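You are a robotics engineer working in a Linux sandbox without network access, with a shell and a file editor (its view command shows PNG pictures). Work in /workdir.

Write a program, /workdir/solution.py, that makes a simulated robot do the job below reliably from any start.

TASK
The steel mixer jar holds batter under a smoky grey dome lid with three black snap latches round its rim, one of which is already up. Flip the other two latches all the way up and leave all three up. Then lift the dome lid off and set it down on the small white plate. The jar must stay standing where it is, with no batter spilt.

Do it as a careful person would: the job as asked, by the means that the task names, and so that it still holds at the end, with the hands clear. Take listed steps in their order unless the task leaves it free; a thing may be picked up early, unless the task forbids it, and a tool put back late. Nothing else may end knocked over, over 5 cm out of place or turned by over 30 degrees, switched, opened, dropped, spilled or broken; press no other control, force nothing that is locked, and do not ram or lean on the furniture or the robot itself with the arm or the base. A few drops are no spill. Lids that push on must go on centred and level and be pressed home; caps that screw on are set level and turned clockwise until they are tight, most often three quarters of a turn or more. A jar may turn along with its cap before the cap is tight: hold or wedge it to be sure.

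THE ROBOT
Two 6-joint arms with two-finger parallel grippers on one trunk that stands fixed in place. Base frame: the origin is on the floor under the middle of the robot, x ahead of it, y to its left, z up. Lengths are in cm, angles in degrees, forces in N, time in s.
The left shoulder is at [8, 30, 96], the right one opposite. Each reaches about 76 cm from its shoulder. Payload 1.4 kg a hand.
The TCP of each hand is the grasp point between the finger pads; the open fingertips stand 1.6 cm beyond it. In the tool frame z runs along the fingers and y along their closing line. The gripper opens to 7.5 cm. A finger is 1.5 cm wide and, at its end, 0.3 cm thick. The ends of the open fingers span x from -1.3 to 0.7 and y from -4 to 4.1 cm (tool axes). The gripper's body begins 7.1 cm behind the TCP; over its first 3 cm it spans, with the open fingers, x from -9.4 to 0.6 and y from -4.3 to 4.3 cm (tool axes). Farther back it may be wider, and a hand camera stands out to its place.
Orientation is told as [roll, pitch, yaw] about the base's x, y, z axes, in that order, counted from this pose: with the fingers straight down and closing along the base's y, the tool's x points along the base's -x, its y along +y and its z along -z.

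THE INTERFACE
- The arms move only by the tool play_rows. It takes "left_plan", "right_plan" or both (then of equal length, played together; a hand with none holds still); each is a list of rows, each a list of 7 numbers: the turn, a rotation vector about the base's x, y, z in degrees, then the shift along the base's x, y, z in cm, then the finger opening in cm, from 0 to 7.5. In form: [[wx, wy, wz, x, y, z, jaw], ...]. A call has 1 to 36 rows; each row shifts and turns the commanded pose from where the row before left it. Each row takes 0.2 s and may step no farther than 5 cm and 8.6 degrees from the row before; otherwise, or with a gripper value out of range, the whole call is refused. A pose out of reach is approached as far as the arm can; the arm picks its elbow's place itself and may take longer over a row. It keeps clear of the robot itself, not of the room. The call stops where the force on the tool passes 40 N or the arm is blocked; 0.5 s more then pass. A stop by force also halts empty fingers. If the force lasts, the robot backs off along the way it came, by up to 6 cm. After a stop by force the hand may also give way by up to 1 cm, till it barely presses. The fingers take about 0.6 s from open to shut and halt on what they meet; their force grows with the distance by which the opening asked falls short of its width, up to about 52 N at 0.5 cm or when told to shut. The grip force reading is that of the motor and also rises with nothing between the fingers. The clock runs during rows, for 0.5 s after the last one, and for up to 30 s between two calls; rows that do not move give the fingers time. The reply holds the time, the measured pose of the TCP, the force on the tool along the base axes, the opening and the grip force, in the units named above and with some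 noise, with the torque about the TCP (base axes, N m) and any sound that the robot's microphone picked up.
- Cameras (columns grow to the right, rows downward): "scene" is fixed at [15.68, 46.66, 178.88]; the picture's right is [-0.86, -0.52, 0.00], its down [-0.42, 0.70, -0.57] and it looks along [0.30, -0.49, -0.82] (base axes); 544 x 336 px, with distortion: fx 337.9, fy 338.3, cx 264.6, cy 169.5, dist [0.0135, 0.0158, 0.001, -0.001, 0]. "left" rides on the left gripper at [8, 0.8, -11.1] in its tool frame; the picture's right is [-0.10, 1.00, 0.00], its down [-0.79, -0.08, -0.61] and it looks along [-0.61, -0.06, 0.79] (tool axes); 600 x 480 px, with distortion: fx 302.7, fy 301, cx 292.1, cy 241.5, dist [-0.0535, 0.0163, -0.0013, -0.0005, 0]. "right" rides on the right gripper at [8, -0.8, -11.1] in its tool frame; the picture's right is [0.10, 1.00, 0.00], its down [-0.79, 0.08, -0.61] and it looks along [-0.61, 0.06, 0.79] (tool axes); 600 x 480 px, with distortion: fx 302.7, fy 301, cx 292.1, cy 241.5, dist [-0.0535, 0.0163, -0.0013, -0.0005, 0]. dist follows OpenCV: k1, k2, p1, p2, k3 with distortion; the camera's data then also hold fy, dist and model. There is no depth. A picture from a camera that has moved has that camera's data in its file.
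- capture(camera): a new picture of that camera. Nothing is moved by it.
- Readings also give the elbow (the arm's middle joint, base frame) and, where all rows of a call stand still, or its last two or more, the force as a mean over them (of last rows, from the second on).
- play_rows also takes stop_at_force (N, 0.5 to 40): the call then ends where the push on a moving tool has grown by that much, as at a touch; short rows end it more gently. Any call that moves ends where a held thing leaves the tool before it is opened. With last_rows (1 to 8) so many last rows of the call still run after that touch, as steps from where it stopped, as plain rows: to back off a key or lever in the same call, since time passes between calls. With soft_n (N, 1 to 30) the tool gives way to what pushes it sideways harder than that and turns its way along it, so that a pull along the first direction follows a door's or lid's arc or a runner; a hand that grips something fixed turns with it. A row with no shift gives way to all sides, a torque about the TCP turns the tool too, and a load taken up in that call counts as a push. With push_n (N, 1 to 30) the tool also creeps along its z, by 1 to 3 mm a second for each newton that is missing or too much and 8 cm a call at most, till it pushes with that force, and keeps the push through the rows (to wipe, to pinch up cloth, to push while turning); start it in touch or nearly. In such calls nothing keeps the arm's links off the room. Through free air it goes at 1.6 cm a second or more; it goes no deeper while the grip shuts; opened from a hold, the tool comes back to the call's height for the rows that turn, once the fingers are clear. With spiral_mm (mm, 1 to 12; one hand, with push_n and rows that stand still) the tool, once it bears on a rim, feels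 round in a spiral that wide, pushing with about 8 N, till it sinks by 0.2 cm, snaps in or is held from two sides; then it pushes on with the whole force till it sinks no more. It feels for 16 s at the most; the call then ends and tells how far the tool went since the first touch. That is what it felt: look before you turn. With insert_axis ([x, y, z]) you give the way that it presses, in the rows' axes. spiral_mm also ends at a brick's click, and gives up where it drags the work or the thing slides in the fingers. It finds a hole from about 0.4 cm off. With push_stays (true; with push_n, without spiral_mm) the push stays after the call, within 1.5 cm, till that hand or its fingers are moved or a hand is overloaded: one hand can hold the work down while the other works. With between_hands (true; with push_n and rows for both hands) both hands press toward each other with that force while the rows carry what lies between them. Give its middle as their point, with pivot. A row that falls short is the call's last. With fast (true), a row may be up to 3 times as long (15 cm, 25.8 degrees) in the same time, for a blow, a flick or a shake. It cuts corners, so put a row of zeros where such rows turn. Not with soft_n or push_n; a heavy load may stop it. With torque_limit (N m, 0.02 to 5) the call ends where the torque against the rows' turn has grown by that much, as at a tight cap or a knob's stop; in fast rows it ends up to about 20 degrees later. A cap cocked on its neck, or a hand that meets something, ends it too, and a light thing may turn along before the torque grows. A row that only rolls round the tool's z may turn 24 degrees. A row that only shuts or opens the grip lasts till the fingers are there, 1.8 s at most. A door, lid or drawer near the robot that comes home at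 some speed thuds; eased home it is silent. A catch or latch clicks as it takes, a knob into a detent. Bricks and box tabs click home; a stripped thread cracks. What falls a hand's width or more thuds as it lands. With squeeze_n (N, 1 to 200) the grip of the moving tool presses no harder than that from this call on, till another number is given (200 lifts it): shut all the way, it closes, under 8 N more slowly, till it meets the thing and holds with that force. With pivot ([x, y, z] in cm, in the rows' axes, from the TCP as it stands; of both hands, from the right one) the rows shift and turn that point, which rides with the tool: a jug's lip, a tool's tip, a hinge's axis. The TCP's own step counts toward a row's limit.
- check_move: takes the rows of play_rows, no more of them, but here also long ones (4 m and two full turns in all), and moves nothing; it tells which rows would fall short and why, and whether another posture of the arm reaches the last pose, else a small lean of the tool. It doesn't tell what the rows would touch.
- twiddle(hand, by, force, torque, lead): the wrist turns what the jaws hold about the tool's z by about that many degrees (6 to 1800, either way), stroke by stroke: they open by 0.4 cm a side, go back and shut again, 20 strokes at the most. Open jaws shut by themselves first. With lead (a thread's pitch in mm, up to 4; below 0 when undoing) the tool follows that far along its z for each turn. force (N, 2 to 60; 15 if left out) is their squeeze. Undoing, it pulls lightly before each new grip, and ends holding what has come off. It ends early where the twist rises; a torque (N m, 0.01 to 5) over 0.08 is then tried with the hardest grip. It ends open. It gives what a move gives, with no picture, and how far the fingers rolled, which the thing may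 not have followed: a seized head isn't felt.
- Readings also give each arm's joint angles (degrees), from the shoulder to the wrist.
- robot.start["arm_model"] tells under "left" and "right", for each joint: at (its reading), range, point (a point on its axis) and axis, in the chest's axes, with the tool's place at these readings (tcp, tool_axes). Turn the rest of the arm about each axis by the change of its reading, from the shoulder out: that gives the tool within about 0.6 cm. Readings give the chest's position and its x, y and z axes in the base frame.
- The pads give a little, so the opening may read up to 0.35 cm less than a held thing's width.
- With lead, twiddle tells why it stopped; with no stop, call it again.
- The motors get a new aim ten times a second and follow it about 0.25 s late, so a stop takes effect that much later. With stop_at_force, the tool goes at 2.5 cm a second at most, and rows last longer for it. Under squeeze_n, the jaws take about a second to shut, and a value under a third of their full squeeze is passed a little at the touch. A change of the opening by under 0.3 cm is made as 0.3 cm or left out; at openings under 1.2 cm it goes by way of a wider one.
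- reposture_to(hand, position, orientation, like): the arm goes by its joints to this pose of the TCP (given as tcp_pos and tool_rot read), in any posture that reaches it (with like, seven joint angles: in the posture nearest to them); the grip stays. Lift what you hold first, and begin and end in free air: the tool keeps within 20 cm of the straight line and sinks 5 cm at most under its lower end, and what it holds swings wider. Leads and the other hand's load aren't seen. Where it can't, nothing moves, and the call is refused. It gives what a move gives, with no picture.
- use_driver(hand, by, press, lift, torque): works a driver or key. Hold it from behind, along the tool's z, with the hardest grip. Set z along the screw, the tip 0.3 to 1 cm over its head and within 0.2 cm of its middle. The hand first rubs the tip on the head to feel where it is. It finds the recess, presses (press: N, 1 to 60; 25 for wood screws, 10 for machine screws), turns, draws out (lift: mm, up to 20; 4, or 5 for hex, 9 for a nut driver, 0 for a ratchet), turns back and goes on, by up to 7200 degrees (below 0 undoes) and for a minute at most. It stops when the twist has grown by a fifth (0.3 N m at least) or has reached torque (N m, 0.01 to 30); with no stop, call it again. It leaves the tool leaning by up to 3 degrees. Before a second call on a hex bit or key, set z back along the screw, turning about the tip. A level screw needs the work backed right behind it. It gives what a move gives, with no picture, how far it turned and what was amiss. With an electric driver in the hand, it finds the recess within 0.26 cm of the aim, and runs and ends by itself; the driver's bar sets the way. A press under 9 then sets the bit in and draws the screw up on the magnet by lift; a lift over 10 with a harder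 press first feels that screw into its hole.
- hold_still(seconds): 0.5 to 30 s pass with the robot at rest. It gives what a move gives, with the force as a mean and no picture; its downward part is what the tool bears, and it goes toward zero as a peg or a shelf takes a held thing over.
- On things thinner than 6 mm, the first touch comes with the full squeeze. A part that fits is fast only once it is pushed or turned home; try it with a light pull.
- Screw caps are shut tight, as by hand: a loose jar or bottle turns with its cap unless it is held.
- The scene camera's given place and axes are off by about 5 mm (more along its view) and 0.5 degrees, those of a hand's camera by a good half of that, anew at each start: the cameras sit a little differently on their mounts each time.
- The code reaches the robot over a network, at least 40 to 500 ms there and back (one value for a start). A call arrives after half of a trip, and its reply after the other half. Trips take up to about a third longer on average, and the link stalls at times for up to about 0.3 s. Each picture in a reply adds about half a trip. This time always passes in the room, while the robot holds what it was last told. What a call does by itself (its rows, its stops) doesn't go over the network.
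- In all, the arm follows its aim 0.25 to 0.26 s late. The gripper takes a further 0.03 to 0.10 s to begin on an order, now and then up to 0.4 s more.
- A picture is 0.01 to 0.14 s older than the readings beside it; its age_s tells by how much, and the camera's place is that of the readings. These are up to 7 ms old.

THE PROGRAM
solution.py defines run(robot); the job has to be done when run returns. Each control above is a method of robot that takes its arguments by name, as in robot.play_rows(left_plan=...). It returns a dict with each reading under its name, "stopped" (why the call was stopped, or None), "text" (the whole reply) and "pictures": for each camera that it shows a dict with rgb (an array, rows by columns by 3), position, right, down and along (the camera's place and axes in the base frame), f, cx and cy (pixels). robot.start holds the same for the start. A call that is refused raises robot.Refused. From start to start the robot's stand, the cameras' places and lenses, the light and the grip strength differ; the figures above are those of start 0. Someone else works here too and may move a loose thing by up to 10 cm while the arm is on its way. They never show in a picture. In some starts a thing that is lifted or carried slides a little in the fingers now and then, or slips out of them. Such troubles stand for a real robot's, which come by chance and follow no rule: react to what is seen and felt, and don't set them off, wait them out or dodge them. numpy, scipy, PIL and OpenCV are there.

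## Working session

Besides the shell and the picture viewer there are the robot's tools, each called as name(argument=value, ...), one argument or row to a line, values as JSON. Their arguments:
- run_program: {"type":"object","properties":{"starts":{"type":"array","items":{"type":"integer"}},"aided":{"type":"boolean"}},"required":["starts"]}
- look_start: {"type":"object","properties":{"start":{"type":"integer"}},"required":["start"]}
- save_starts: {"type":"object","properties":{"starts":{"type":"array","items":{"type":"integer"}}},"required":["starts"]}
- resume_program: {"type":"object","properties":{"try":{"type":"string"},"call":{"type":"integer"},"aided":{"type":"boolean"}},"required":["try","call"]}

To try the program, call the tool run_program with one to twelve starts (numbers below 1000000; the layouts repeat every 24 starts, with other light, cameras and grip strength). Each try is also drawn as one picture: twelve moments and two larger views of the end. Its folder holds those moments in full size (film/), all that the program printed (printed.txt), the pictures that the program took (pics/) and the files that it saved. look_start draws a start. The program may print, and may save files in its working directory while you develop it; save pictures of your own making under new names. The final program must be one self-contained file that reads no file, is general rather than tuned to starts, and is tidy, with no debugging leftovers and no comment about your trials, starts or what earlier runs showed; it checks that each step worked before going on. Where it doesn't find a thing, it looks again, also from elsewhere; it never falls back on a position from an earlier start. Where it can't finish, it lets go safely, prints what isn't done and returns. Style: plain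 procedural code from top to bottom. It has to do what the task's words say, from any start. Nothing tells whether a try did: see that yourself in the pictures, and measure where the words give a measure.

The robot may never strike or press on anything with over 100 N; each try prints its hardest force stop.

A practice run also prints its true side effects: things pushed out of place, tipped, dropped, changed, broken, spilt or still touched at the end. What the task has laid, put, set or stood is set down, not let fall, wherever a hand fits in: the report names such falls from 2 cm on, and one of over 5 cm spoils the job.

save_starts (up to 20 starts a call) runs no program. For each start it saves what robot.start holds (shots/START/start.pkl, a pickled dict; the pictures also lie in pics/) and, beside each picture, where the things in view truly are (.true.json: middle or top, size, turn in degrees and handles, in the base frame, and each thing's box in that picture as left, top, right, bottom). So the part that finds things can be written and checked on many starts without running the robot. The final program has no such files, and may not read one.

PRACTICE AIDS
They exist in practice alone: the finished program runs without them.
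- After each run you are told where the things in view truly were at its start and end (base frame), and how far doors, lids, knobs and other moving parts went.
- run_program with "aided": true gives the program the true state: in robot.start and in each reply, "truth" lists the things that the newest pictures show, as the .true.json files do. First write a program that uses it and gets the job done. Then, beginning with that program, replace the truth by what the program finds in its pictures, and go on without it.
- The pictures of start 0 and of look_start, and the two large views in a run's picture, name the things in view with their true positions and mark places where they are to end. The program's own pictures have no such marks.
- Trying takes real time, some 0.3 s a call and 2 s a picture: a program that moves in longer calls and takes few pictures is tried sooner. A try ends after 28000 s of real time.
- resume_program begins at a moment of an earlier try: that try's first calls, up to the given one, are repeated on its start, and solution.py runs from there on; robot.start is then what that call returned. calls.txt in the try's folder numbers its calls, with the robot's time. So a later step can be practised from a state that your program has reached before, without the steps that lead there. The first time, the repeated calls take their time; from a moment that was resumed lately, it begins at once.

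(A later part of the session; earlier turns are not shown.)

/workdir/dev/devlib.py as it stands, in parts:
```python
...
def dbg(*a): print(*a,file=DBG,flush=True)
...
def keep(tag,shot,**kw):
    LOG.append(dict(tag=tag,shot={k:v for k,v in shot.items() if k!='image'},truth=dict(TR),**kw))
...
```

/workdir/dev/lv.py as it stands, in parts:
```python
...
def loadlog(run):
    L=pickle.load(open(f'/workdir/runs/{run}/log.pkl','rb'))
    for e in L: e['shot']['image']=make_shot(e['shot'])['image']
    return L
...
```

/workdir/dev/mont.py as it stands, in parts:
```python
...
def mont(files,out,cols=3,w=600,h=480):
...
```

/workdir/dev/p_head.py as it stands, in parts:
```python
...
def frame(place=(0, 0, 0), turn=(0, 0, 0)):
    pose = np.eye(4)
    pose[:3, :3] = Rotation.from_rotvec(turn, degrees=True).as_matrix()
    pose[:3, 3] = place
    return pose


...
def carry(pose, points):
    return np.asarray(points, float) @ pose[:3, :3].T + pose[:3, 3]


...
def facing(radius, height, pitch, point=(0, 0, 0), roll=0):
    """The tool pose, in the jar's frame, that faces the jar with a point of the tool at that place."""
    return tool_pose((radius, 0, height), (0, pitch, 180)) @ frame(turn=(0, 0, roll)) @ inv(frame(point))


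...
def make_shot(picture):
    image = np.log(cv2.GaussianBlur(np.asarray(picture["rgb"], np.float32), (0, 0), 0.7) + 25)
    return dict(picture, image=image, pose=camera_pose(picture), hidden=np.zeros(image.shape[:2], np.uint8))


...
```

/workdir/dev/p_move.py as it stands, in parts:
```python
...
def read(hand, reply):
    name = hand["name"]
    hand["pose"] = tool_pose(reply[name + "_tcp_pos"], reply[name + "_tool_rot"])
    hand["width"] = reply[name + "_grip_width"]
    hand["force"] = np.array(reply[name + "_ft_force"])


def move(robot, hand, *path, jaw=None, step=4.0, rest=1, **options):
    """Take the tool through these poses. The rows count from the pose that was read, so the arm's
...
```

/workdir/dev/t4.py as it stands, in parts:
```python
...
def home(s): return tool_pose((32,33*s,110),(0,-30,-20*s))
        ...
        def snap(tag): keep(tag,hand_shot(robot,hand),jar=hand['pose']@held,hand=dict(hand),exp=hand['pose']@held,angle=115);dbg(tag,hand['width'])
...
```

```bash
cd /workdir/dev; cat p_head.py
```

```text
"""Flip up the mixer lid's latches, lift the dome lid off and set it on the plate.

Lengths are in cm and angles in degrees. Poses are 4 x 4 matrices. The jar's frame has its
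origin in the middle of the jar's foot, z up, and x towards the latch that is being worked on.
"""
import cv2
import numpy as np
from numpy.linalg import inv, norm
from scipy.spatial.transform import Rotation

UP = np.array([0.0, 0.0, 1.0])
SIDE = {"left": 1, "right": -1}

# Shapes of the things, as (radius, height) in the jar's frame.
DOME = [(6.81, 18.3), (6.55, 19.3), (6.11, 20.48), (5.55, 21.67), (4.75, 22.86), (3.92, 23.95), (2.98, 24.94)]
KNOB = [(0.9, 26.42), (0.95, 27.22)]
BODY = [(5.67, 4.35), (6.41, 8.31), (7.17, 12.27)]
SHOULDER = [(8.1, 13.85), (7.25, 16.13)]
KNOB_TOP, HEM, RIM = (0.87, 27.66), (7.0, 18.32), (7.3, 16.87)
LIP, BAND, FOOT = (8.05, 13.88), (5.67, 4.4), (6.25, 0.3)
HINGE = (7.25, 18.9)
# The shut latch in section, as (outwards, upwards, half width) from its hinge.
LATCH = np.array([
    (-0.27, 0.17, 0.47), (0.06, 0.31, 0.47), (0.47, 0.27, 0.48), (0.9, -0.1, 0.5), (1.13, -0.94, 0.63),
    (1.19, -2.05, 0.81), (1.41, -3.42, 0.8), (1.57, -4.21, 0.5), (1.4, -4.24, 0.5), (1.1, -3.4, 0.8),
    (0.93, -2.07, 0.81), (0.8, -0.88, 0.63), (0.46, -0.48, 0.49), (-0.07, -0.27, 0.47)])
LATCH_SLANT = 19.5
LATCH_UP = 115.0
# Outline of a finger in the tool frame, y counted from its gripping face.
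FINGER_BACK = np.array([(0.35, 0, 1.54), (-0.49, 0, 1.53), (-1.34, 0, 0.68), (-2.49, 0, -0.95), (-3.83, 0, -3.11)])
FINGER_SIDE = np.array([(0.62, 0.19, 1.54), (0.63, 0.47, -0.04), (0.65, 0.66, -1.28), (0.73, 1.28, -2.97),
                        (0.71, 1.95, -4.54)])

# What an edge looks like: darker or lighter inside than outside, any step, or a thin line.
DARK, LIGHT, STEP, LINE = 1, -1, 0, 2
OFFSETS = np.arange(-12, 12.01, 0.5)


# ---------------------------------------------------------------- geometry

def unit(v):
    return v / np.maximum(norm(v, axis=-1, keepdims=True), 1e-9)


def radial(azimuth):
    a = np.radians(azimuth)
    return np.stack([np.cos(a), np.sin(a), 0 * a], -1)


def bearing(v):
    return np.degrees(np.arctan2(v[1], v[0]))


def frame(place=(0, 0, 0), turn=(0, 0, 0)):
    pose = np.eye(4)
    pose[:3, :3] = Rotation.from_rotvec(turn, degrees=True).as_matrix()
    pose[:3, 3] = place
    return pose


def turn_of(pose):
    return Rotation.from_matrix(pose[:3, :3]).as_rotvec(degrees=True)


def carry(pose, points):
    return np.asarray(points, float) @ pose[:3, :3].T + pose[:3, 3]


def tool_pose(place, angles):
    pose = frame(place)
    pose[:3, :3] = Rotation.from_euler("xyz", angles, degrees=True).as_matrix() @ np.diag([-1.0, 1.0, -1.0])
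    return pose


def facing(radius, height, pitch, point=(0, 0, 0), roll=0):
    """The tool pose, in the jar's frame, that faces the jar with a point of the tool at that place."""
    return tool_pose((radius, 0, height), (0, pitch, 180)) @ frame(turn=(0, 0, roll)) @ inv(frame(point))


def about_hinge(angle, reach):
    """Radius and height of the point of a latch that lies that far from its hinge."""
    a = np.radians(angle + LATCH_SLANT)
    return HINGE[0] + reach * np.sin(a), HINGE[1] - reach * np.cos(a)


def camera_pose(picture):
    pose = frame(picture["position"])
    pose[:3, :3] = Rotation.from_matrix(np.array([picture[k] for k in ("right", "down", "along")]).T).as_matrix()
    return pose


def project(picture, points):
    depth = np.maximum(points[..., 2], 0.5)
    x, y = np.clip(points[..., 0] / depth, -2, 2), np.clip(points[..., 1] / depth, -2, 2)
    k1, k2, p1, p2, k3 = picture.get("dist", [0] * 5)
    r2 = x * x + y * y
    gain = 1 + r2 * (k1 + r2 * (k2 + r2 * k3))
    u = x * gain + 2 * p1 * x * y + p2 * (r2 + 2 * x * x)
    v = y * gain + p1 * (r2 + 2 * y * y) + 2 * p2 * x * y
    return np.stack([picture["cx"] + picture["f"] * u, picture["cy"] + picture.get("fy", picture["f"]) * v], -1)


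# ---------------------------------------------------------------- edge models
# A model is an array of rows: a point, the outward normal there, the kind of edge and a weight.

def edges(points, tangents, outwards, eye, kind, weight):
    normals = unit(np.cross(points - eye, tangents))
    normals *= np.where((normals * outwards).sum(-1, keepdims=True) < 0, -1, 1)
    return np.c_[points, normals, np.full(len(points), kind), weight * np.ones(len(points))]


def outline(profile, eye, kind, weight, count):
    """Both sides of the silhouette of a round body."""
    profile = np.array(profile)
    s = (np.arange((len(profile) - 1) * count) + 0.5) / count
    i = s.astype(int)
    d = profile[i + 1] - profile[i]
    r, z = np.tile((profile[i] + d * (s - i)[:, None]).T, 2)
    slope = np.tile(d[:, 0] / d[:, 1], 2)
    cosine = (r + slope * (eye[2] - z)) / norm(eye[:2])
    u = radial(bearing(eye) + np.degrees(np.arccos(np.clip(cosine, -1, 1))) * np.repeat([1, -1], len(s)))
    return np.c_[u * r[:, None] + UP * z[:, None], unit(u - UP * slope[:, None]), np.full(len(r), kind),
                 weight * (np.abs(cosine) < 0.85)]


def arc(circle, eye, span, kind, weight, count, middle=0):
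    """A stretch of a level circle, round the side that faces the eye; its outside is the upper side."""
    u = radial(bearing(eye) + middle + np.linspace(-span, span, count))
    return edges(u * circle[0] + UP * circle[1], np.cross(UP, u), UP, eye, kind, weight)


def latch_section(angle):
    """The middle points of the latch's section and its half widths, as vectors."""
    middle = carry(frame((HINGE[0], 0, HINGE[1]), (0, -angle, 0)), LATCH[:, [0, 2, 1]] * [1, 0, 1])
    return middle, LATCH[:, 2:] * [0, 1, 0]


def latch_edges(eye, angle):
    a, wide = latch_section(angle)
    b, across = np.roll(a, -1, 0), np.array([0.0, 1.0, 0.0])
    normals = unit(np.cross(b - a, across))
    seen = (normals * (eye - (a + b) / 2)).sum(1) > 0
    rows = []
    for side in (1, -1):
        start, end = a + side * wide, b + side * np.roll(wide, -1, 0)
        weight = (seen != (side * (eye - start)[:, 1] > 0)) * np.minimum(norm(b - a, axis=1), 1)
        for part in (0.17, 0.5, 0.83):
            rows.append(edges(start + (end - start) * part, end - start, normals + side * across, eye, DARK, weight))
    for part in (-0.7, -0.35, 0, 0.35, 0.7):
        rows.append(edges(a + wide * part, across, normals + np.roll(normals, 1, 0), eye, DARK,
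                          seen != np.roll(seen, 1)))
    return np.vstack(rows)


def lid_edges(eye, angle=None):
    rows = [outline(DOME, eye, DARK, 1, 4), outline(KNOB, eye, DARK, eye[2] > 13, 4),
            arc(KNOB_TOP, eye, 50, DARK, 1, 5, 180 * (eye[2] > KNOB_TOP[1])),
            arc(HEM, eye, 55, LIGHT, 0.7, 24)]
    return np.vstack(rows + ([] if angle is None else [latch_edges(eye, angle)]))


def jar_edges(eye, angle=None):
    return np.vstack([lid_edges(eye, angle), outline(BODY, eye, STEP, 1, 10), outline(SHOULDER, eye, STEP, 0.7, 5),
                      arc(RIM, eye, 55, DARK, 0.7, 24), arc(LIP, eye, 68, LINE, 0.7, 30),
                      arc(BAND, eye, 55, LIGHT, 0.5, 16),
                      arc(FOOT, eye, 70, DARK, 0.5, 16)])


def finger_edges(eye, opening):
    rows = []
    for side in (1, -1):
        for line, outwards in ((FINGER_BACK, (-1, 0, 1)), (FINGER_SIDE, (0, side, 0))):
            line = (line + [0, opening / 2, 0]) * [1, side, 1]
            d = np.diff(line, axis=0)
            rows += [edges(line[:-1] + d * part, d, outwards, eye, DARK, 1) for part in (0.1, 0.3, 0.5, 0.7, 0.9)]
    return np.vstack(rows)


# ---------------------------------------------------------------- fitting a model to a picture
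# A view is the pose of a thing in the camera's frame. A shot is a picture together with its
# logarithmic image, the camera's pose and a mask of what the robot's own hand hides.

def make_shot(picture):
    image = np.log(cv2.GaussianBlur(np.asarray(picture["rgb"], np.float32), (0, 0), 0.7) + 25)
    return dict(picture, image=image, pose=camera_pose(picture), hidden=np.zeros(image.shape[:2], np.uint8))


def hide(shot, points):
    """Mask the convex hull of these points, given in the camera's frame."""
    hull = cv2.convexHull(project(shot, points).round().astype(np.int32))
    cv2.fillConvexPoly(shot["hidden"], hull, 1)
    cv2.polylines(shot["hidden"], [hull], True, 1, 9)


def in_sight(shot, pixels):
    height, width = shot["hidden"].shape
    x, y = np.moveaxis(pixels.round().astype(int), -1, 0)
    inside = (x > 3) & (y > 3) & (x < width - 4) & (y < height - 4)
    return inside & (shot["hidden"][np.clip(y, 0, height - 1), np.clip(x, 0, width - 1)] == 0)


def place_edges(shot, model, view):
    """The model's edges that are in sight: their rows, camera points, pixels and picture normals."""
    rows = model(inv(view)[:3, 3])
    points = carry(view, rows[:, :3])
    pixels = project(shot, points)
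    keep = in_sight(shot, pixels) & (rows[:, 7] > 0)
    return rows[keep], points[keep], pixels[keep], unit(rows[keep, 3:6] @ view[:2, :3].T)


def match_edges(shot, pixels, normals, kinds, spread):
    """For each model edge: how far along its normal the picture's edge lies, and how well it matches."""
    along = np.arange(OFFSETS[0] - 1, OFFSETS[-1] + 1.01, 0.5)
    strip = 0
    for aside in (-1.5, 0, 1.5):
        at = (pixels + aside * normals[:, ::-1] * [-1, 1])[:, None] + normals[:, None] * along[:, None]
        strip = strip + cv2.remap(shot["image"], at.astype(np.float32), None, cv2.INTER_LINEAR,
                                  borderMode=cv2.BORDER_REPLICATE) / 3
    step = strip[:, 4:] - strip[:, :-4]
    light = step.mean(2)
    kinds = kinds[:, None]
    response = np.select(
        [kinds == STEP, kinds == LINE],
        [np.abs(light) + norm(step - light[..., None], axis=2),
         norm(2 * strip[:, 2:-2] - strip[:, 4:] - strip[:, :-4], axis=2)],
        np.maximum(light * kinds, 0))
    before, here, after = response[:, :-2], response[:, 1:-1], response[:, 2:]
    worth = ((here >= before) & (here > after)) * np.exp(-0.5 * (OFFSETS[1:-1] / spread) ** 2) * here / (here + 0.12)
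    best = np.arange(len(worth)), worth.argmax(1)
    bend = np.minimum(before[best] - 2 * here[best] + after[best], -1e-6)
    return OFFSETS[1:-1][best[1]] + np.clip((before[best] - after[best]) / bend, -1, 1) / 4, worth[best]


def doubt(view, camera_turn, camera_shift, thing_turn=(0, 0, 0), thing_shift=(0, 0, 0)):
    """The covariance of a view, from how far the camera and the thing may each be turned and shifted."""
    axes = view[:3, :3]
    lever = np.block([[axes, np.zeros((3, 3))], [np.cross(view[:3, 3], axes.T).T, axes]])
    own = np.diag([np.radians(camera_turn)] * 3 + [camera_shift] * 3)
    thing = lever @ np.diag([*np.radians(thing_turn), *thing_shift])
    return own @ own + thing @ thing.T


def fit(shot, model, view, expected, covariance, spreads=(5, 4, 3, 2, 1.5, 1.2, 1, 1)):
    """Pull a view onto the picture's edges. Gives the quality of the match (0 to 1) and the view."""
    prior = inv(covariance)
    for spread in spreads:
        rows, points, pixels, normals = place_edges(shot, model, view)
        if len(rows) < 12:
            return 0.0, view
        offsets, worth = match_edges(shot, pixels, normals, rows[:, 6], spread)
        slope = shot["f"] * np.c_[normals, -(normals * points[:, :2]).sum(1) / points[:, 2]] / points[:, 2:]
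        jacobian = np.c_[np.cross(points, slope), slope]
        gone = view @ inv(expected)
        gone = np.r_[np.radians(turn_of(gone)), gone[:3, 3]]
        change = np.zeros(6)
        for _ in range(4):
            misses = (offsets - jacobian @ change) / (0.6 * spread)
            weighted = jacobian.T * rows[:, 7] * worth / (1 + misses ** 2) / max(spread, 1.5) ** 2
            change = np.linalg.solve(weighted @ jacobian + prior, weighted @ offsets - prior @ gone)
        view = frame(change[3:], np.degrees(change[:3])) @ view
    return np.average(worth, weights=rows[:, 7]), view


def slopes(shot, blur):
    """The picture's gradient, softly normalised so that faint and strong edges count alike."""
    light = cv2.GaussianBlur(shot["image"].mean(2), (0, 0), blur)
    gradient = np.dstack([cv2.Sobel(light, cv2.CV_32F, *order) / 2 for order in ((1, 0), (0, 1))])
    return gradient * ((1 - shot["hidden"]) / (norm(gradient, axis=2) + 0.12))[..., None]


def search(shot, model, expected, covariance, reach, rolls=(-4, 0, 4), scales=(0.95, 1, 1.05)):
    """Slide the model over the picture by up to reach pixels, then fit the likeliest places."""
    half = reach // 2
    field = np.pad(slopes(shot, 1.5)[::2, ::2], ((half, half + 1), (half, half + 1), (0, 0)))
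    middle = carry(expected, UP * HINGE[1])
    guesses = []
    for roll in rolls:
        for scale in scales:
            view = frame(middle * (scale - 1), unit(middle) * roll) @ expected
            rows, _, pixels, normals = place_edges(dict(shot, hidden=0 * shot["hidden"]), model, view)
            score = np.zeros((2 * half + 1, 2 * half + 1))
            for (x, y), normal, row in zip((pixels / 2).round().astype(int), normals, rows):
                agree = field[y:y + 2 * half + 1, x:x + 2 * half + 1] @ normal
                score += row[7] * (agree * row[6] if abs(row[6]) == 1 else 0.7 * np.abs(agree))
            y, x = np.unravel_index(score.argmax(), score.shape)
            aim = middle + np.array([x - half, y - half, 0]) * 2 * middle[2] / shot["f"]
            guesses.append((score.max(), frame(turn=np.degrees(np.cross(unit(middle), unit(aim)))) @ view))
    guesses.sort(key=lambda guess: -guess[0])
    starts = [expected] + [view for _, view in guesses[:5]]
    return max((fit(shot, model, view, expected, covariance) for view in starts), key=lambda found: found[0])
```

```bash
cd /workdir/dev; cat p_move.py; echo ------; cat devlib.py; echo ------; cat t4.py; echo -----; cat lv.py; echo ----; cat kin.py
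```

```text
# ---------------------------------------------------------------- the hands
# A hand is a dict: its name, the pose, opening and force last read, the opening last asked for,
# and where its camera is said to sit and really sits.

def read(hand, reply):
    name = hand["name"]
    hand["pose"] = tool_pose(reply[name + "_tcp_pos"], reply[name + "_tool_rot"])
    hand["width"] = reply[name + "_grip_width"]
    hand["force"] = np.array(reply[name + "_ft_force"])


def move(robot, hand, *path, jaw=None, step=4.0, rest=1, **options):
    """Take the tool through these poses. The rows count from the pose that was read, so the arm's
    sag is made up for. Gives the reason if the move was stopped."""
    if jaw is not None:
        hand["jaw"] = jaw
    rows, at = [], hand["pose"]
    for goal in path:
        change = np.r_[turn_of(goal @ inv(at)), goal[:3, 3] - at[:3, 3]]
        count = int(max(norm(change[:3]) / min(8.0, 4 * step), norm(change[3:]) / step)) + 1
        rows += [[*(change / count).tolist(), hand["jaw"]]] * count
        at = goal
    rows += [[0.0] * 6 + [hand["jaw"]]] * rest
    for first in range(0, len(rows), 36):
        reply = robot.play_rows(**{hand["name"] + "_plan": rows[first:first + 36]}, **options)
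        read(hand, reply)
        if reply["stopped"]:
            return reply["stopped"]
    return None


def miss(hand, goal):
    return norm(goal[:3, 3] - hand["pose"][:3, 3])


def settle(robot, hand, goal, within=0.15, **options):
    """Go to a pose in free air and creep up on it until the readings agree."""
    for _ in range(4):
        stopped = move(robot, hand, goal, **options)
        if stopped or miss(hand, goal) < within:
            break
    return miss(hand, goal)


def hand_shot(robot, hand):
    """A picture from the hand's camera, with the camera's true place on the hand and the fingers masked."""
    shot = make_shot(robot.capture(camera=hand["name"])["pictures"][hand["name"]])
    hand["pose"] = shot["pose"] @ inv(hand["mount_told"])
    shot["pose"] = hand["pose"] @ hand["mount"]
    finger = np.vstack([FINGER_BACK, FINGER_SIDE, (0.7, 0, -5.2), (0.7, 2.6, -5.2), (-5.5, 0, -5.2)])
    for side in (1, -1):
        hide(shot, carry(inv(hand["mount"]), (finger + [0, hand["width"] / 2, 0]) * [1, side, 1]))
    hide(shot, carry(inv(hand["mount"]), [(x, y, z) for x in (-9, 0.7) for y in (-4.6, 4.6) for z in (-5.2, -10.5)]))
    return shot


def calibrate(robot, hand):
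    """Find where the camera sits on the hand from the outline of the open fingers."""
    shot = make_shot(robot.capture(camera=hand["name"])["pictures"][hand["name"]])
    hand["mount_told"] = inv(hand["pose"]) @ shot["pose"]
    told = inv(hand["mount_told"])
    fits = [fit(shot, lambda eye: finger_edges(eye, hand["width"]), frame((x, y, 0)) @ told, told,
                doubt(told, 0.3, 0.25)) for x in (-0.3, 0, 0.3) for y in (-0.3, 0, 0.3)]
    quality, view = max(fits, key=lambda found: found[0])
    hand["mount"] = inv(view)
    return quality

------

# ======== dev only
import pickle
np.set_printoptions(precision=2,suppress=True,linewidth=170)
LOG=[];DBG=open('dbg.txt','w');TR={}
def dbg(*a): print(*a,file=DBG,flush=True)
class Proxy:
    def __init__(s,r): s.r=r;s.start=r.start;s.Refused=r.Refused;s.n=0;s.note(r.start)
    def note(s,r):
        t=r.get('truth') or []
        if isinstance(t,dict): t=t.get('things',t)
        for x in t: TR[x['name']]=x
    def __getattr__(s,k):
        f=getattr(s.r,k)
        def g(**kw):
            r=f(**kw);s.n+=1;s.note(r)
            if k=='play_rows':
                h='left' if 'left_plan' in kw else 'right'
                dbg(f'  #{s.n}',h[0],r['time'],len(kw[h+'_plan']),r[h+'_tcp_pos'],r[h+'_tool_rot'],'F',r[h+'_ft_force'],'w',r[h+'_grip_width'],r[h+'_finger_force'],r['stopped'] or '',[l for l in r['text'].split('\n') if 'heard' in l] or '')
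            elif k=='capture': dbg(f'  #{s.n} capture',kw['camera'],tr())
            else: dbg(f'  #{s.n}',k)
            return r
        return g
def tr():
    o=''
    for n in ['right lid clamp','back lid clamp','front lid clamp','mixer jar','dome lid','lid stopper','side plate']:
        x=TR.get(n)
        if x: o+=f"|{n[:5]} "+(str(x['now']) if 'now' in x else f"{x['centre']} {x.get('yaw')} {x.get('tilt')}")
    return o
def keep(tag,shot,**kw):
    LOG.append(dict(tag=tag,shot={k:v for k,v in shot.items() if k!='image'},truth=dict(TR),**kw))
def save(): pickle.dump(LOG,open('log.pkl','wb'))
------
PINCH=(-0.1,0,1.0);TIP=(-0.15,0,1.5);G=(0,0,1.0)
def look(robot,hand,jar,angle,tag,reach=30,yaw=2):
    shot=hand_shot(robot,hand);exp=inv(shot['pose'])@jar
    q,view=search(shot,lambda eye:jar_edges(eye,angle),exp,doubt(exp,3,1,(0,0,yaw),(1,1,.3)),reach)
    new=shot['pose']@view
    keep(tag,shot,jar=new,exp=jar,hand=dict(hand),angle=angle)
    dbg(tag,'q',round(q,2),'hinge',carry(new,(7.25,0,18.9)),'turn',turn_of(new@frame(turn=(0,0,-bearing(new[:2,0])))),'az',round(bearing(new[:2,0]),1),'tool in jar',(inv(new)@hand['pose'])[:3,3])
    return new
def home(s): return tool_pose((32,33*s,110),(0,-30,-20*s))
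def latch(robot,hand,name,jar):
    s=SIDE[hand['name']];A=lambda:TR[name]['now'];o=[]
    move(robot,hand,jar@facing(21,21,-60));jar=look(robot,hand,jar,0,'far',70)
    r,z=about_hinge(0,3.65)
    move(robot,hand,jar@facing(r+5,z,-85,PINCH),jaw=3.6)
    for out in (2.5,1,0):
        jar=look(robot,hand,jar,0,f'pre{out}')
        move(robot,hand,jar@facing(r+out,z,-85,PINCH),step=1)
    for k in range(4):
        jar=look(robot,hand,jar,0,'at');goal=jar@facing(r,z,-85,PINCH);dbg('miss',jar[:3,:3].T@(hand['pose']-goal)[:3,3])
        if miss(hand,goal)<.22 or k==3: break
        move(robot,hand,goal)
    move(robot,hand,jaw=0,rest=2,squeeze_n=200);o.append(hand['width'])
    grip=inv(jar)@hand['pose'];H=frame((HINGE[0],0,HINGE[1]))
    for a in (10,20,30):
        move(robot,hand,*[jar@H@frame(turn=(0,-b,0))@inv(H)@grip for b in (a-5,a)])
        jar=look(robot,hand,jar,None,f'turn{a}');e=(inv(jar)@hand['pose']@inv(grip)@H)[:3,3]-H[:3,3];dbg('   hinge err',e,A(),TR['dome lid']['tilt']);o.append((A(),TR['dome lid']['tilt']))
    move(robot,hand,jaw=3.6,rest=1)
    move(robot,hand,jar@frame((4,0,0))@inv(jar)@hand['pose'],jar@facing(14,14.5,-90,TIP,90*s))
    jar=look(robot,hand,jar,A(),'rolled')
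    move(robot,hand,jar@facing(11.5,14.5,-90,TIP,90*s),jaw=0,squeeze_n=10)
    jar=look(robot,hand,jar,A(),'low')
    move(robot,hand,jar@facing(9.5,14.5,-90,TIP,90*s),step=1)
    for a0,a1 in ((20,50),(55,85),(90,105),(110,115),(115,115)):
        move(robot,hand,*[jar@facing(*about_hinge(a,3.7),-90,TIP,90*s) for a in range(a0,a1+1,5)])
        jar=look(robot,hand,jar,None,f'arc{a1}');t=carry(inv(jar)@hand['pose'],TIP)
        a=np.degrees(np.arctan2(t[0]-7.25,18.9-t[2]))-19.5;o.append(f"{a:.0f}/{A():.0f}@{np.hypot(t[0]-7.25,t[2]-18.9):.1f},{t[1]:.1f}")
        if a>111: break
    move(robot,hand,jar@facing(14,20,-90,TIP,90*s))
    jar=look(robot,hand,jar,A(),'off')
    move(robot,hand,jar@facing(18,22,-60),jaw=7.5)
    jar=look(robot,hand,jar,A(),'after');print(name[:4],*o,A())
    return jar
def run(robot):
    robot=Proxy(robot);hands={}
    try:
        for h,s in SIDE.items():
            hand=hands[h]=dict(name=h,jaw=7.5);read(hand,robot.start)
            up=hand['pose'].copy();up[2,3]=103;up[0,3]=min(up[0,3],28)
            move(robot,hand,up,home(s),rest=2);calibrate(robot,hand);keep('home',hand_shot(robot,hand),who=dict(hand))
        keep('scene',make_shot(robot.capture(camera='scene')['pictures']['scene']))
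        dbg(robot.check_move(left_plan=[[0,0,0,10,0,0,7.5],[0,0,0,40,0,20,7.5]]));dbg(robot.check_move(left_plan=[[0,0,0,10,0,0,7.5]]))
        j=TR['mixer jar']['centre'];c=(j[0]-1.4,j[1]+.3,90.8)
        for h,name in (('right','back lid clamp'),('left','right lid clamp')):
            s=SIDE[h];jar=latch(robot,hands[h],name,frame(c,(0,0,121*s)))
            if h=='right': move(robot,hands[h],home(s))
        hand=hands['left'];P=-55 if c[0]<58 else -61;d=np.array([np.sin(np.radians(-P)),np.cos(np.radians(-P))]);r,z=7.6,18.85
        move(robot,hand,jaw=4.2)
        for out in (5,2.5,1,0):
            move(robot,hand,jar@facing(r+out*d[0],z+out*d[1],P,G),step=2)
            jar=look(robot,hand,jar,115,f'g{out}')
        if miss(hand,jar@facing(r,z,P,G))>.2: move(robot,hand,jar@facing(r,z,P,G));jar=look(robot,hand,jar,115,'g')
        move(robot,hand,jaw=0,rest=2,squeeze_n=200);jar=look(robot,hand,jar,115,'shut');print('w',hand['width'],carry(inv(jar)@hand['pose'],G))
        held=inv(hand['pose'])@jar;z0=hand['pose'][2,3]
        def snap(tag): keep(tag,hand_shot(robot,hand),jar=hand['pose']@held,hand=dict(hand),exp=hand['pose']@held,angle=115);dbg(tag,hand['width'])
        for k in range(6):
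            move(robot,hand,frame((0,0,1.5 if k==0 else 1))@hand['pose'],step=.5)
            if hand['pose'][2,3]>z0+2.5: break
        snap('lifted');print('lifted',k,(hand['pose'][2,3]-z0).round(1),hand['width'],tr())
        pl=np.array(TR['side plate']['centre']);zl=(hand['pose']@held)[2,3]
        over=lambda z:frame((pl[0],pl[1],z),(0,0,155))@inv(held)
        move(robot,hand,over(zl),step=2);snap('over');pl=np.array(TR['side plate']['centre'])
        for h in (8,4,2):
            move(robot,hand,over(91-16.4+h),step=2);snap(f'h{h}');pl=np.array(TR['side plate']['centre'])
        for k in range(4):
            move(robot,hand,frame((0,0,-1))@hand['pose'],step=.5);snap('down');print('  down',hand['pose'][2,3].round(2),hand['force'],TR['dome lid']['centre'],TR['dome lid']['tilt'])
        move(robot,hand,jaw=4.5,rest=2);snap('open')
        move(robot,hand,hand['pose']@frame((0,0,-8)),step=2);snap('away')
        move(robot,hand,home(1),jaw=7.5);snap('end');keep('scene',make_shot(robot.capture(camera='scene')['pictures']['scene']))
    finally: save()
-----
import sys,os,pickle,importlib.util
import numpy as np,cv2
from mont import mont
np.set_printoptions(precision=2,suppress=True,linewidth=170)
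exec(open('/workdir/dev/p_head.py').read())
def loadlog(run):
    L=pickle.load(open(f'/workdir/runs/{run}/log.pkl','rb'))
    for e in L: e['shot']['image']=make_shot(e['shot'])['image']
    return L
def draw(shot,model,view,s=2,box=None,label='',col=(0,0,255),im=None):
    im=cv2.resize(shot['rgb'][:,:,::-1],None,fx=s,fy=s,interpolation=cv2.INTER_CUBIC)
    rows,pts,uv,n=place_edges(shot,model,view)
    for p in uv: cv2.circle(im,tuple(((p+.5)*s-.5).round().astype(int)),1,col,-1)
    if shot['rgb'].shape[0]==480: im=im[::-1,::-1].copy()
    if box: im=im[box[1]*s:box[3]*s,box[0]*s:box[2]*s].copy()
    cv2.putText(im,label,(5,25),0,.9,(0,255,255),2)
    return im
if __name__=='__main__':
    L=loadlog(sys.argv[1]);idx=[int(a) for a in sys.argv[2:]]
    mont([draw(L[i]['shot'],lambda e:jar_edges(e,L[i].get('angle')),inv(L[i]['shot']['pose'])@L[i]['jar'],box=(130,130,470,480),label=f"{i} {L[i]['tag']}") for i in idx],'/workdir/pics/a.png',4,480,494)
----
import numpy as np, pickle
from scipy.spatial.transform import Rotation as Rot
from scipy.optimize import least_squares
R0=np.diag([-1.,1,-1])
def rpy(r): return Rot.from_euler('xyz',r,degrees=True).as_matrix()@R0
def torpy(R): return Rot.from_matrix(R@R0).as_euler('xyz',degrees=True)
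D=pickle.load(open('/workdir/shots/0/start.pkl','rb'))
def fk(side,q,pts=False):
    m=D['arm_model'][side]
    R=np.eye(3);t=np.zeros(3);P=[]
    for i in range(7):
        a=np.array(m['axis'][i]);p=np.array(m['point'][i])
        P.append(R@p+t+[0,0,96])
        if not a.any(): continue
        Ri=Rot.from_rotvec(a/np.linalg.norm(a)*np.radians(q[i]-m['at'][i])).as_matrix()
        t=R@(p-Ri@p)+t;R=R@Ri
    A=np.array(m['tool_axes']).T
    o=(R@np.array(m['tcp'])+t+[0,0,96],R@A)
    return o+(np.array(P),) if pts else o
def ik(side,p,R,q0=None):
    m=D['arm_model'][side]
    idx=[0,1,3,4,5,6]
    lo=np.array(m['range'])[idx,0];hi=np.array(m['range'])[idx,1]
    q0=np.array(m['at'] if q0 is None else q0,float)
    def f(x):
        q=np.zeros(7);q[idx]=x
        pp,RR=fk(side,q)
        return np.r_[pp-p,Rot.from_matrix(RR@R.T).as_rotvec()*20]
    r=least_squares(f,np.clip(q0[idx],lo+.1,hi-.1),bounds=(lo,hi))
    q=np.zeros(7);q[idx]=r.x
    return q,np.linalg.norm(r.fun)
if __name__=='__main__':
    np.set_printoptions(precision=1,suppress=True)
    for p,r in [([56,1,118],[0,0,0]),([56,1,118],[0,0,-30]),([61,1,118],[0,0,-30]),([61,1,125],[0,0,-30]),([61,1,125],[0,-20,-30]),([56,1,130],[0,-20,-30]),([51,9,106],[0,0,-60]),([51,9,106],[0,-30,-60]),([51,9,106],[0,-60,-60]),([51,9,106],[0,-90,-60]),([51,9,106],[0,-110,-60]),([51,9,106],[0,-90,-40]),([56,9,106],[0,-90,-60]),([56,4,106],[0,-45,-60]),([44,27,100],[0,0,0]),([44,27,100],[0,-30,0])]:
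        print(p,r,*ik('left',np.array(p,float),rpy(r)))
```

```bash
cd /workdir/runs/014_start0; ls . film pics | head -120 | tr '\n' ' '; grep -n "check_move\|fall short\|text" dbg.txt | cut -c1-900 | head; ls /workdir/runs/014_start0/*.png
```

```text
.: calls.txt dbg.txt film film.png log.pkl pics printed.txt solution.py  film: 00_0s.png 01_6s.png 02_18s.png 03_31s.png 04_42s.png 05_54s.png 06_67s.png 07_79s.png 08_91s.png 09_104s.png 10_118s.png 11_120s.png  pics: 000_left.json 000_left.png 000_right.json 000_right.png 000_scene.json 000_scene.png 002_left.json 002_left.png 003_left.json 003_left.png 006_right.json 006_right.png 007_right.json 007_right.png 008_scene.json 008_scene.png 012_right.json 012_right.png 014_right.json 014_right.png 017_right.json 017_right.png 019_right.json 019_right.png 021_right.json 021_right.png 025_right.json 025_right.png 027_right.json 027_right.png 029_right.json 029_right.png 033_right.json 033_right.png 035_right.json 035_right.png 039_right.json 039_right.png 041_right.json 041_right.png 043_right.json 043_right.png 046_right.json 046_right.png 048_right.json 048_right.png 051_right.json 051_right.png 054_left.json 054_left.png 057_left.json 057_left.png 059_left.json 059_left.png 061_left.json 061_left.png 063_left.json 063_left.png 066_left.json 066_left.png 069_left.json 069_left.png 071_left.json 071_left.png 074_left.json 074_left.png 077_left.json 077_left.png 080_left.json 080_left.png 083_left.json 083_left.png 086_left.json 086_left.png 088_left.json 088_left.png 090_left.json 090_left.png 092_left.json 092_left.png 095_left.json 095_left.png 097_left.json 097_left.png 101_left.json 101_left.png 103_left.json 103_left.png 105_left.json 105_left.png 108_left.json 108_left.png 110_left.json 110_left.png 112_left.json 8: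  #8 check_move
9:{'stopped': None, 'text': 'left hand would fall short: row 2 (row 2: joint 4 at its end (1 is at the shoulder); short by 39.3 cm and 0.0 degrees; no clear posture reaches the last pose from here)', 'left hand would fall short': 'row 2 (row 2: joint 4 at its end (1 is at the shoulder); short by 39.3 cm and 0.0 degrees; no clear posture reaches the last pose from here)', 'truth': [{'name': 'back lid clamp', 'centre': [56.7, -5.9, 107.8], 'handles': [[56.4, -6.4, 106.0]], 'moves': 'turns', 'axis': [-0.85, 0.53, 0.0], 'pivot': [57.1, -5.2, 109.7], 'now': -0.0, 'shut_open': [0.0, 115.0]}, {'name': 'right lid clamp', 'centre': [56.8, 8.0, 107.8], 'handles': [[56.6, 8.5, 106.0]], 'moves': 'turns', 'axis': [0.86, 0.51, 0.0], 'pivot': [57.3, 7.3, 109.7], 'now': -0.0, 'shut_open': [0.0, 115.0]}, {'name': 'mixer jar', 'centre': [62.4, 0.7, 99.4], 'size': [19.2, 16.0, 17.2], 'yaw': -13.0, 'tilt': 
10:  #9 check_move
11:{'stopped': None, 'text': 'every row is in reach', 'every row is in reach': '', 'truth': [{'name': 'back lid clamp', 'centre': [56.7, -5.9, 107.8], 'handles': [[56.4, -6.4, 106.0]], 'moves': 'turns', 'axis': [-0.85, 0.53, 0.0], 'pivot': [57.1, -5.2, 109.7], 'now': -0.0, 'shut_open': [0.0, 115.0]}, {'name': 'right lid clamp', 'centre': [56.8, 8.0, 107.8], 'handles': [[56.6, 8.5, 106.0]], 'moves': 'turns', 'axis': [0.86, 0.51, 0.0], 'pivot': [57.3, 7.3, 109.7], 'now': -0.0, 'shut_open': [0.0, 115.0]}, {'name': 'mixer jar', 'centre': [62.4, 0.7, 99.4], 'size': [19.2, 16.0, 17.2], 'yaw': -13.0, 'tilt': 0, 'foot_top_z': [90.8, 108.0], 'handles': [[71.3, -1.4, 100.0]]}, {'name': 'side plate', 'centre': [49.0, 27.0, 91.0], 'size': [18.0, 17.7, 2.0], 'yaw': -90.0, 'tilt': 0, 'foot_top_z': [90.0, 92.0]}, {'name': 'potato stick', 'centre': [69.0, -37.5, 93.3],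 'size': [9.5, 1.1, 1.1], 'yaw': 58
/workdir/runs/014_start0/film.png
```

View /workdir/runs/014_start0/film.png

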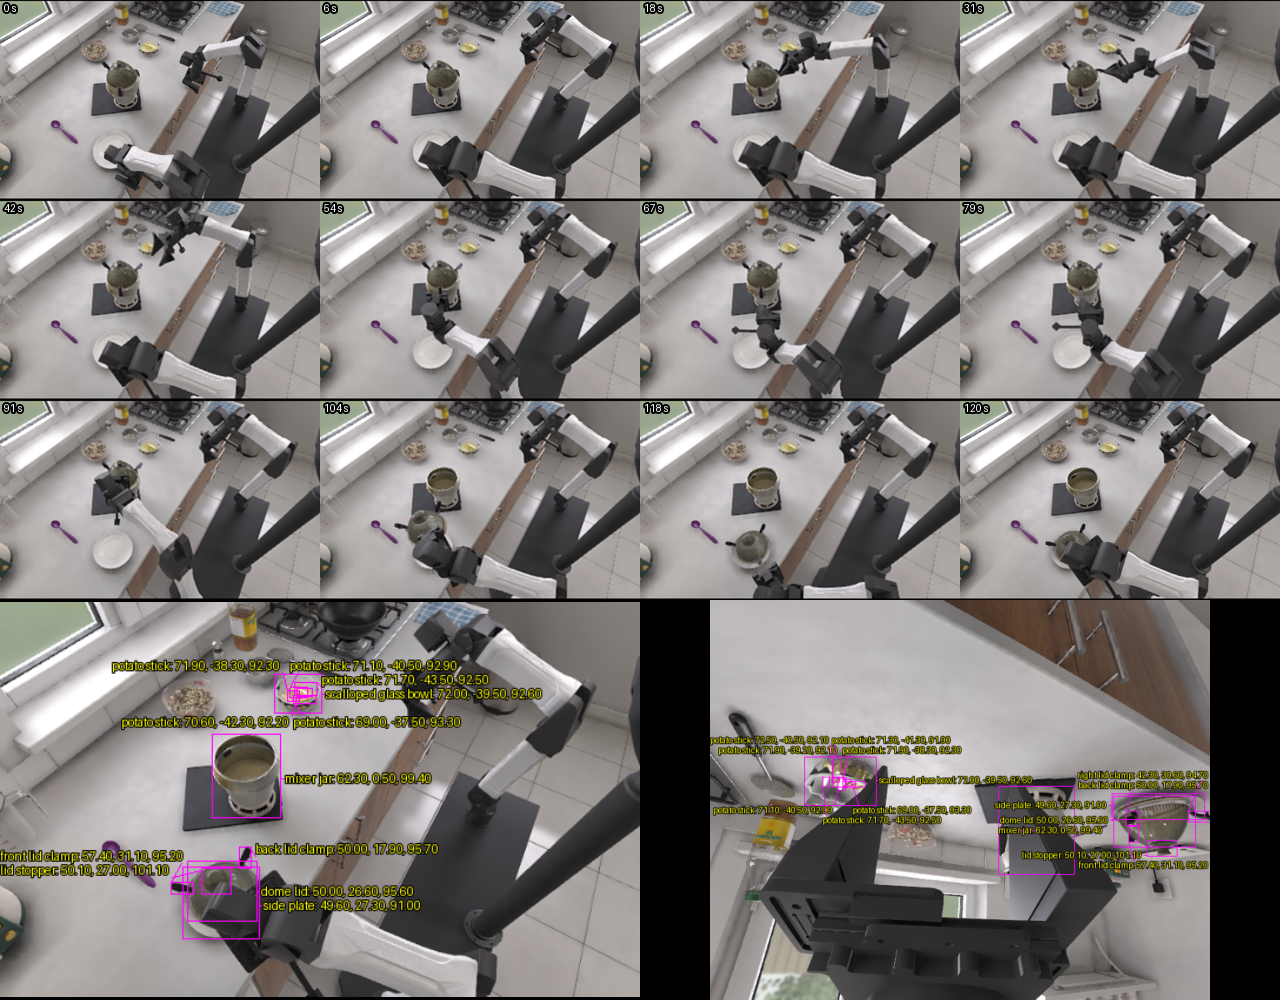

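```bash
cd /workdir/dev; cat mont.py; cat > v5.py <<'E'
from lv import *
ims=[]
for run in ('014_start0','014_start1'):
    L=loadlog(run)
    print(run,[(i,e['tag']) for i,e in enumerate(L) if e['tag'] in('home','lifted','over','h8','h4','h2','down','open','away','end','scene')])
    for t in ('home','lifted','over','h8','h2','open'):
        e=[e for e in L if e['tag']==t][0]
        im=e['shot']['rgb'][::-1,::-1,::-1].copy();cv2.putText(im,t,(5,25),0,.9,(0,255,255),2);ims.append(im)
mont(ims,'/workdir/pics/a.png',4,480,384)
E
python v5.py
```

```text
import sys,cv2,numpy as np
def mont(files,out,cols=3,w=600,h=480):
    ims=[]
    for f in files:
        im=cv2.imread(f) if isinstance(f,str) else f
        if isinstance(f,str) and ('left' in f or 'right' in f): im=im[::-1,::-1].copy()
        s=min(w/im.shape[1],h/im.shape[0]); im=cv2.resize(im,None,fx=s,fy=s,interpolation=cv2.INTER_CUBIC)
        c=np.zeros((h,w,3),np.uint8); c[:im.shape[0],:im.shape[1]]=im[:h,:w]
        if isinstance(f,str): cv2.putText(c,f.split('/')[-1],(5,20),0,.6,(0,0,255),2)
        ims.append(c)
    while len(ims)%cols: ims.append(np.zeros((h,w,3),np.uint8))
    cv2.imwrite(out,np.vstack([np.hstack(ims[i:i+cols]) for i in range(0,len(ims),cols)]))
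if __name__=='__main__':
    mont(sys.argv[2:],sys.argv[1])
014_start0 [(0, 'home'), (1, 'home'), (2, 'scene'), (43, 'lifted'), (44, 'over'), (45, 'h8'), (46, 'h4'), (47, 'h2'), (48, 'down'), (49, 'down'), (50, 'down'), (51, 'down'), (52, 'open'), (53, 'away'), (54, 'end'), (55, 'scene')]
014_start1 [(0, 'home'), (1, 'home'), (2, 'scene'), (42, 'lifted'), (43, 'over'), (44, 'h8'), (45, 'h4'), (46, 'h2'), (47, 'down'), (48, 'down'), (49, 'down'), (50, 'down'), (51, 'open'), (52, 'away'), (53, 'end'), (54, 'scene')]
```

View /workdir/pics/a.png

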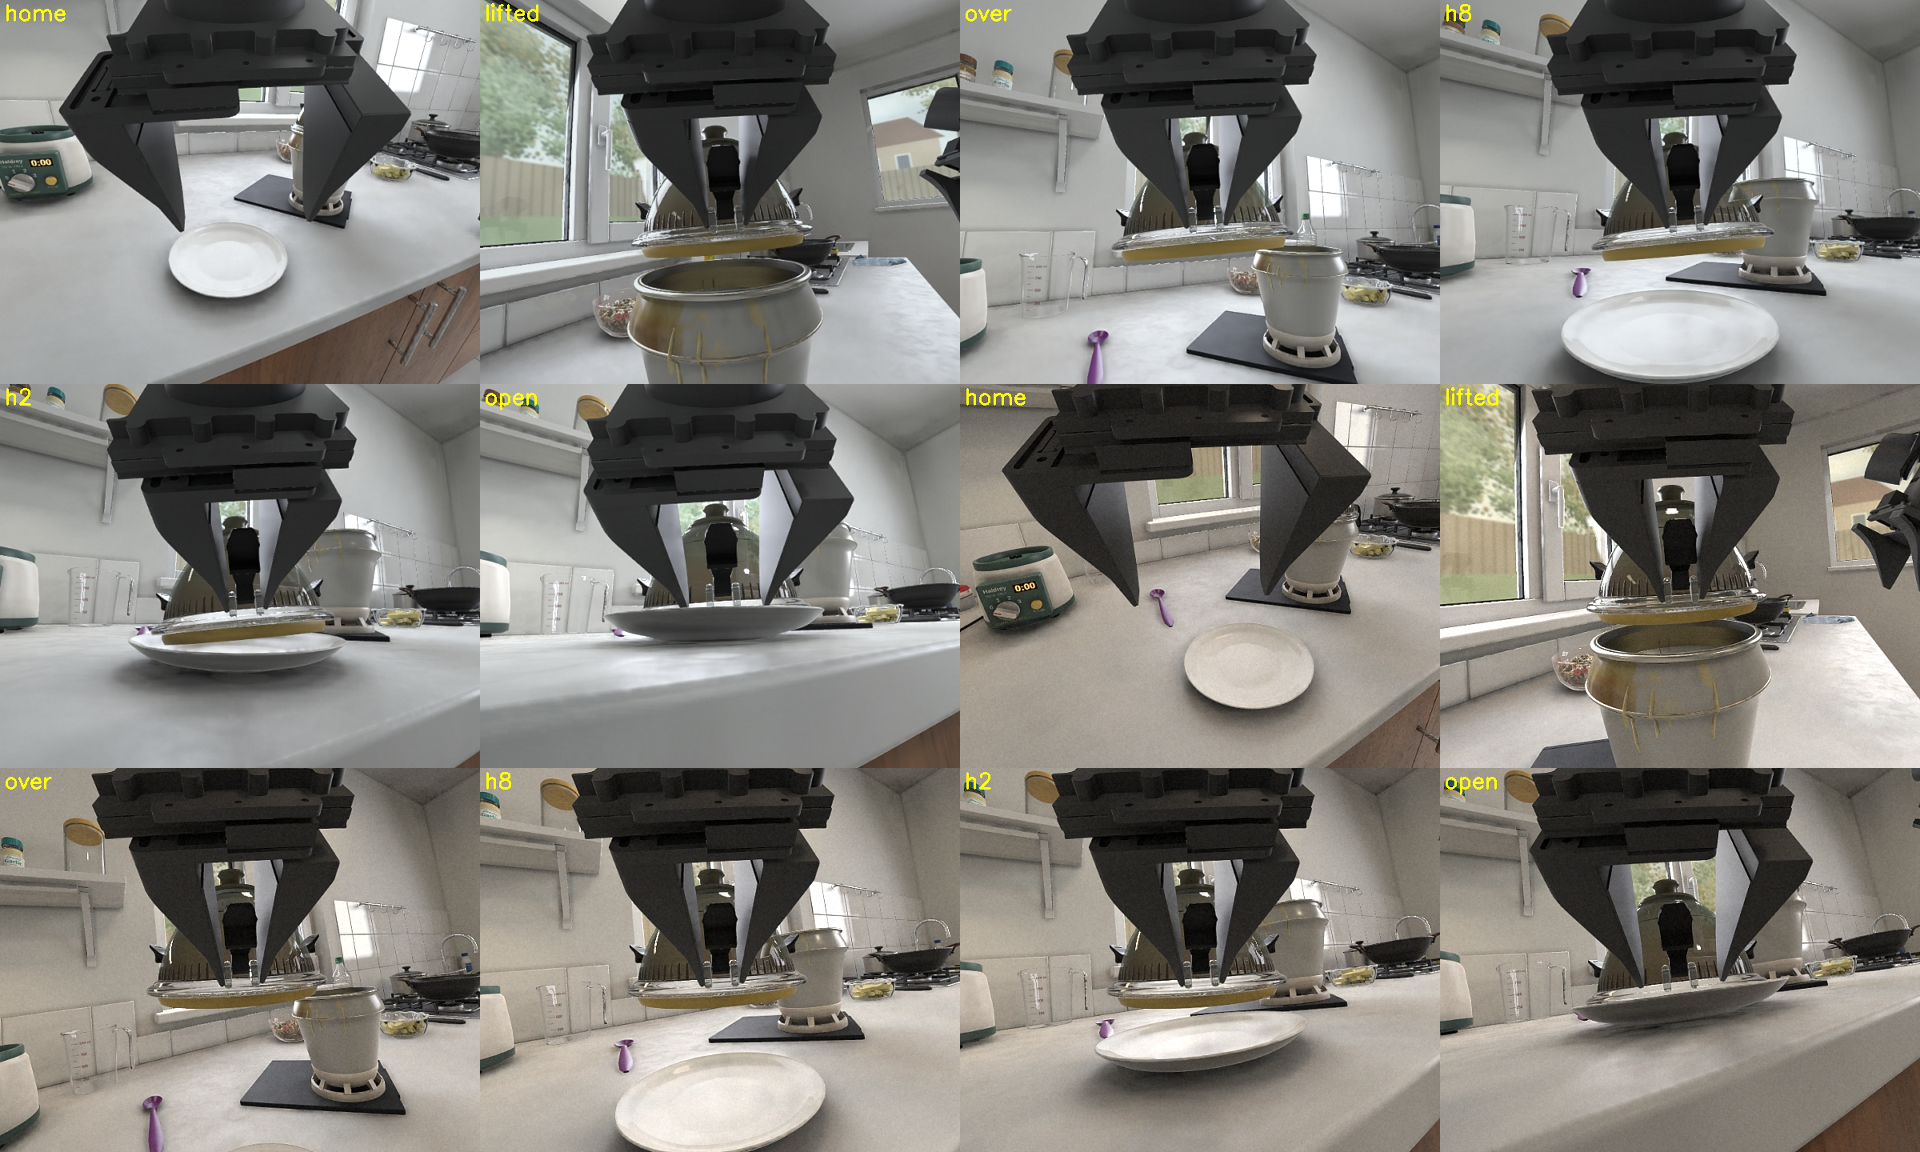

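```bash
cd /workdir/dev; python - <<'E'
s=open('t4.py').read()
s=s.replace("print(name[:4],*o,A())","dbg('LATCH',name[:4],*o,A());print(name[:4],o[0],A(),end=' ')")
s=s.replace("        dbg(robot.check_move(left_plan=[[0,0,0,10,0,0,7.5],[0,0,0,40,0,20,7.5]]));dbg(robot.check_move(left_plan=[[0,0,0,10,0,0,7.5]]))\n","")
s=s.replace("print('w',hand['width'],carry(inv(jar)@hand['pose'],G))","print('w',hand['width'],end=' ');dbg('G',carry(inv(jar)@hand['pose'],G))")
s=s.replace("print('lifted',k,","dbg('lifted',k,").replace("print('  down'","dbg('  down'")
s=s.replace("move(robot,hand,over(zl),step=2);snap('over');pl=np.array(TR['side plate']['centre'])",
 "move(robot,hand,frame((-5,2,0))@over(zl),step=2);snap('over');keep('scene',make_shot(robot.capture(camera='scene')['pictures']['scene']));move(robot,hand,frame((-5,2,0))@over(91-16.4+10),step=2);snap('stand');pl=np.array(TR['side plate']['centre'])")
s=s.replace("        for k in range(4):\n            move(robot,hand,frame((0,0,-1))@hand['pose'],step=.5);snap('down');","        for k in range(7):\n            if TR['dome lid']['centre'][2]<96: break\n            move(robot,hand,frame((0,0,-1))@hand['pose'],step=.5);snap('down');")
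s=s.replace("move(robot,hand,home(1),jaw=7.5);snap('end')","move(robot,hand,frame((pl[0],pl[1],91-16.4),(0,0,155))@facing(16,28,-40),jaw=7.5);snap('check');move(robot,hand,home(1),jaw=7.5);snap('end')")
open('t5.py','w').write(s)
E
cat p_head.py p_move.py devlib.py t5.py > ../solution.py
```

```text
(no output)
```

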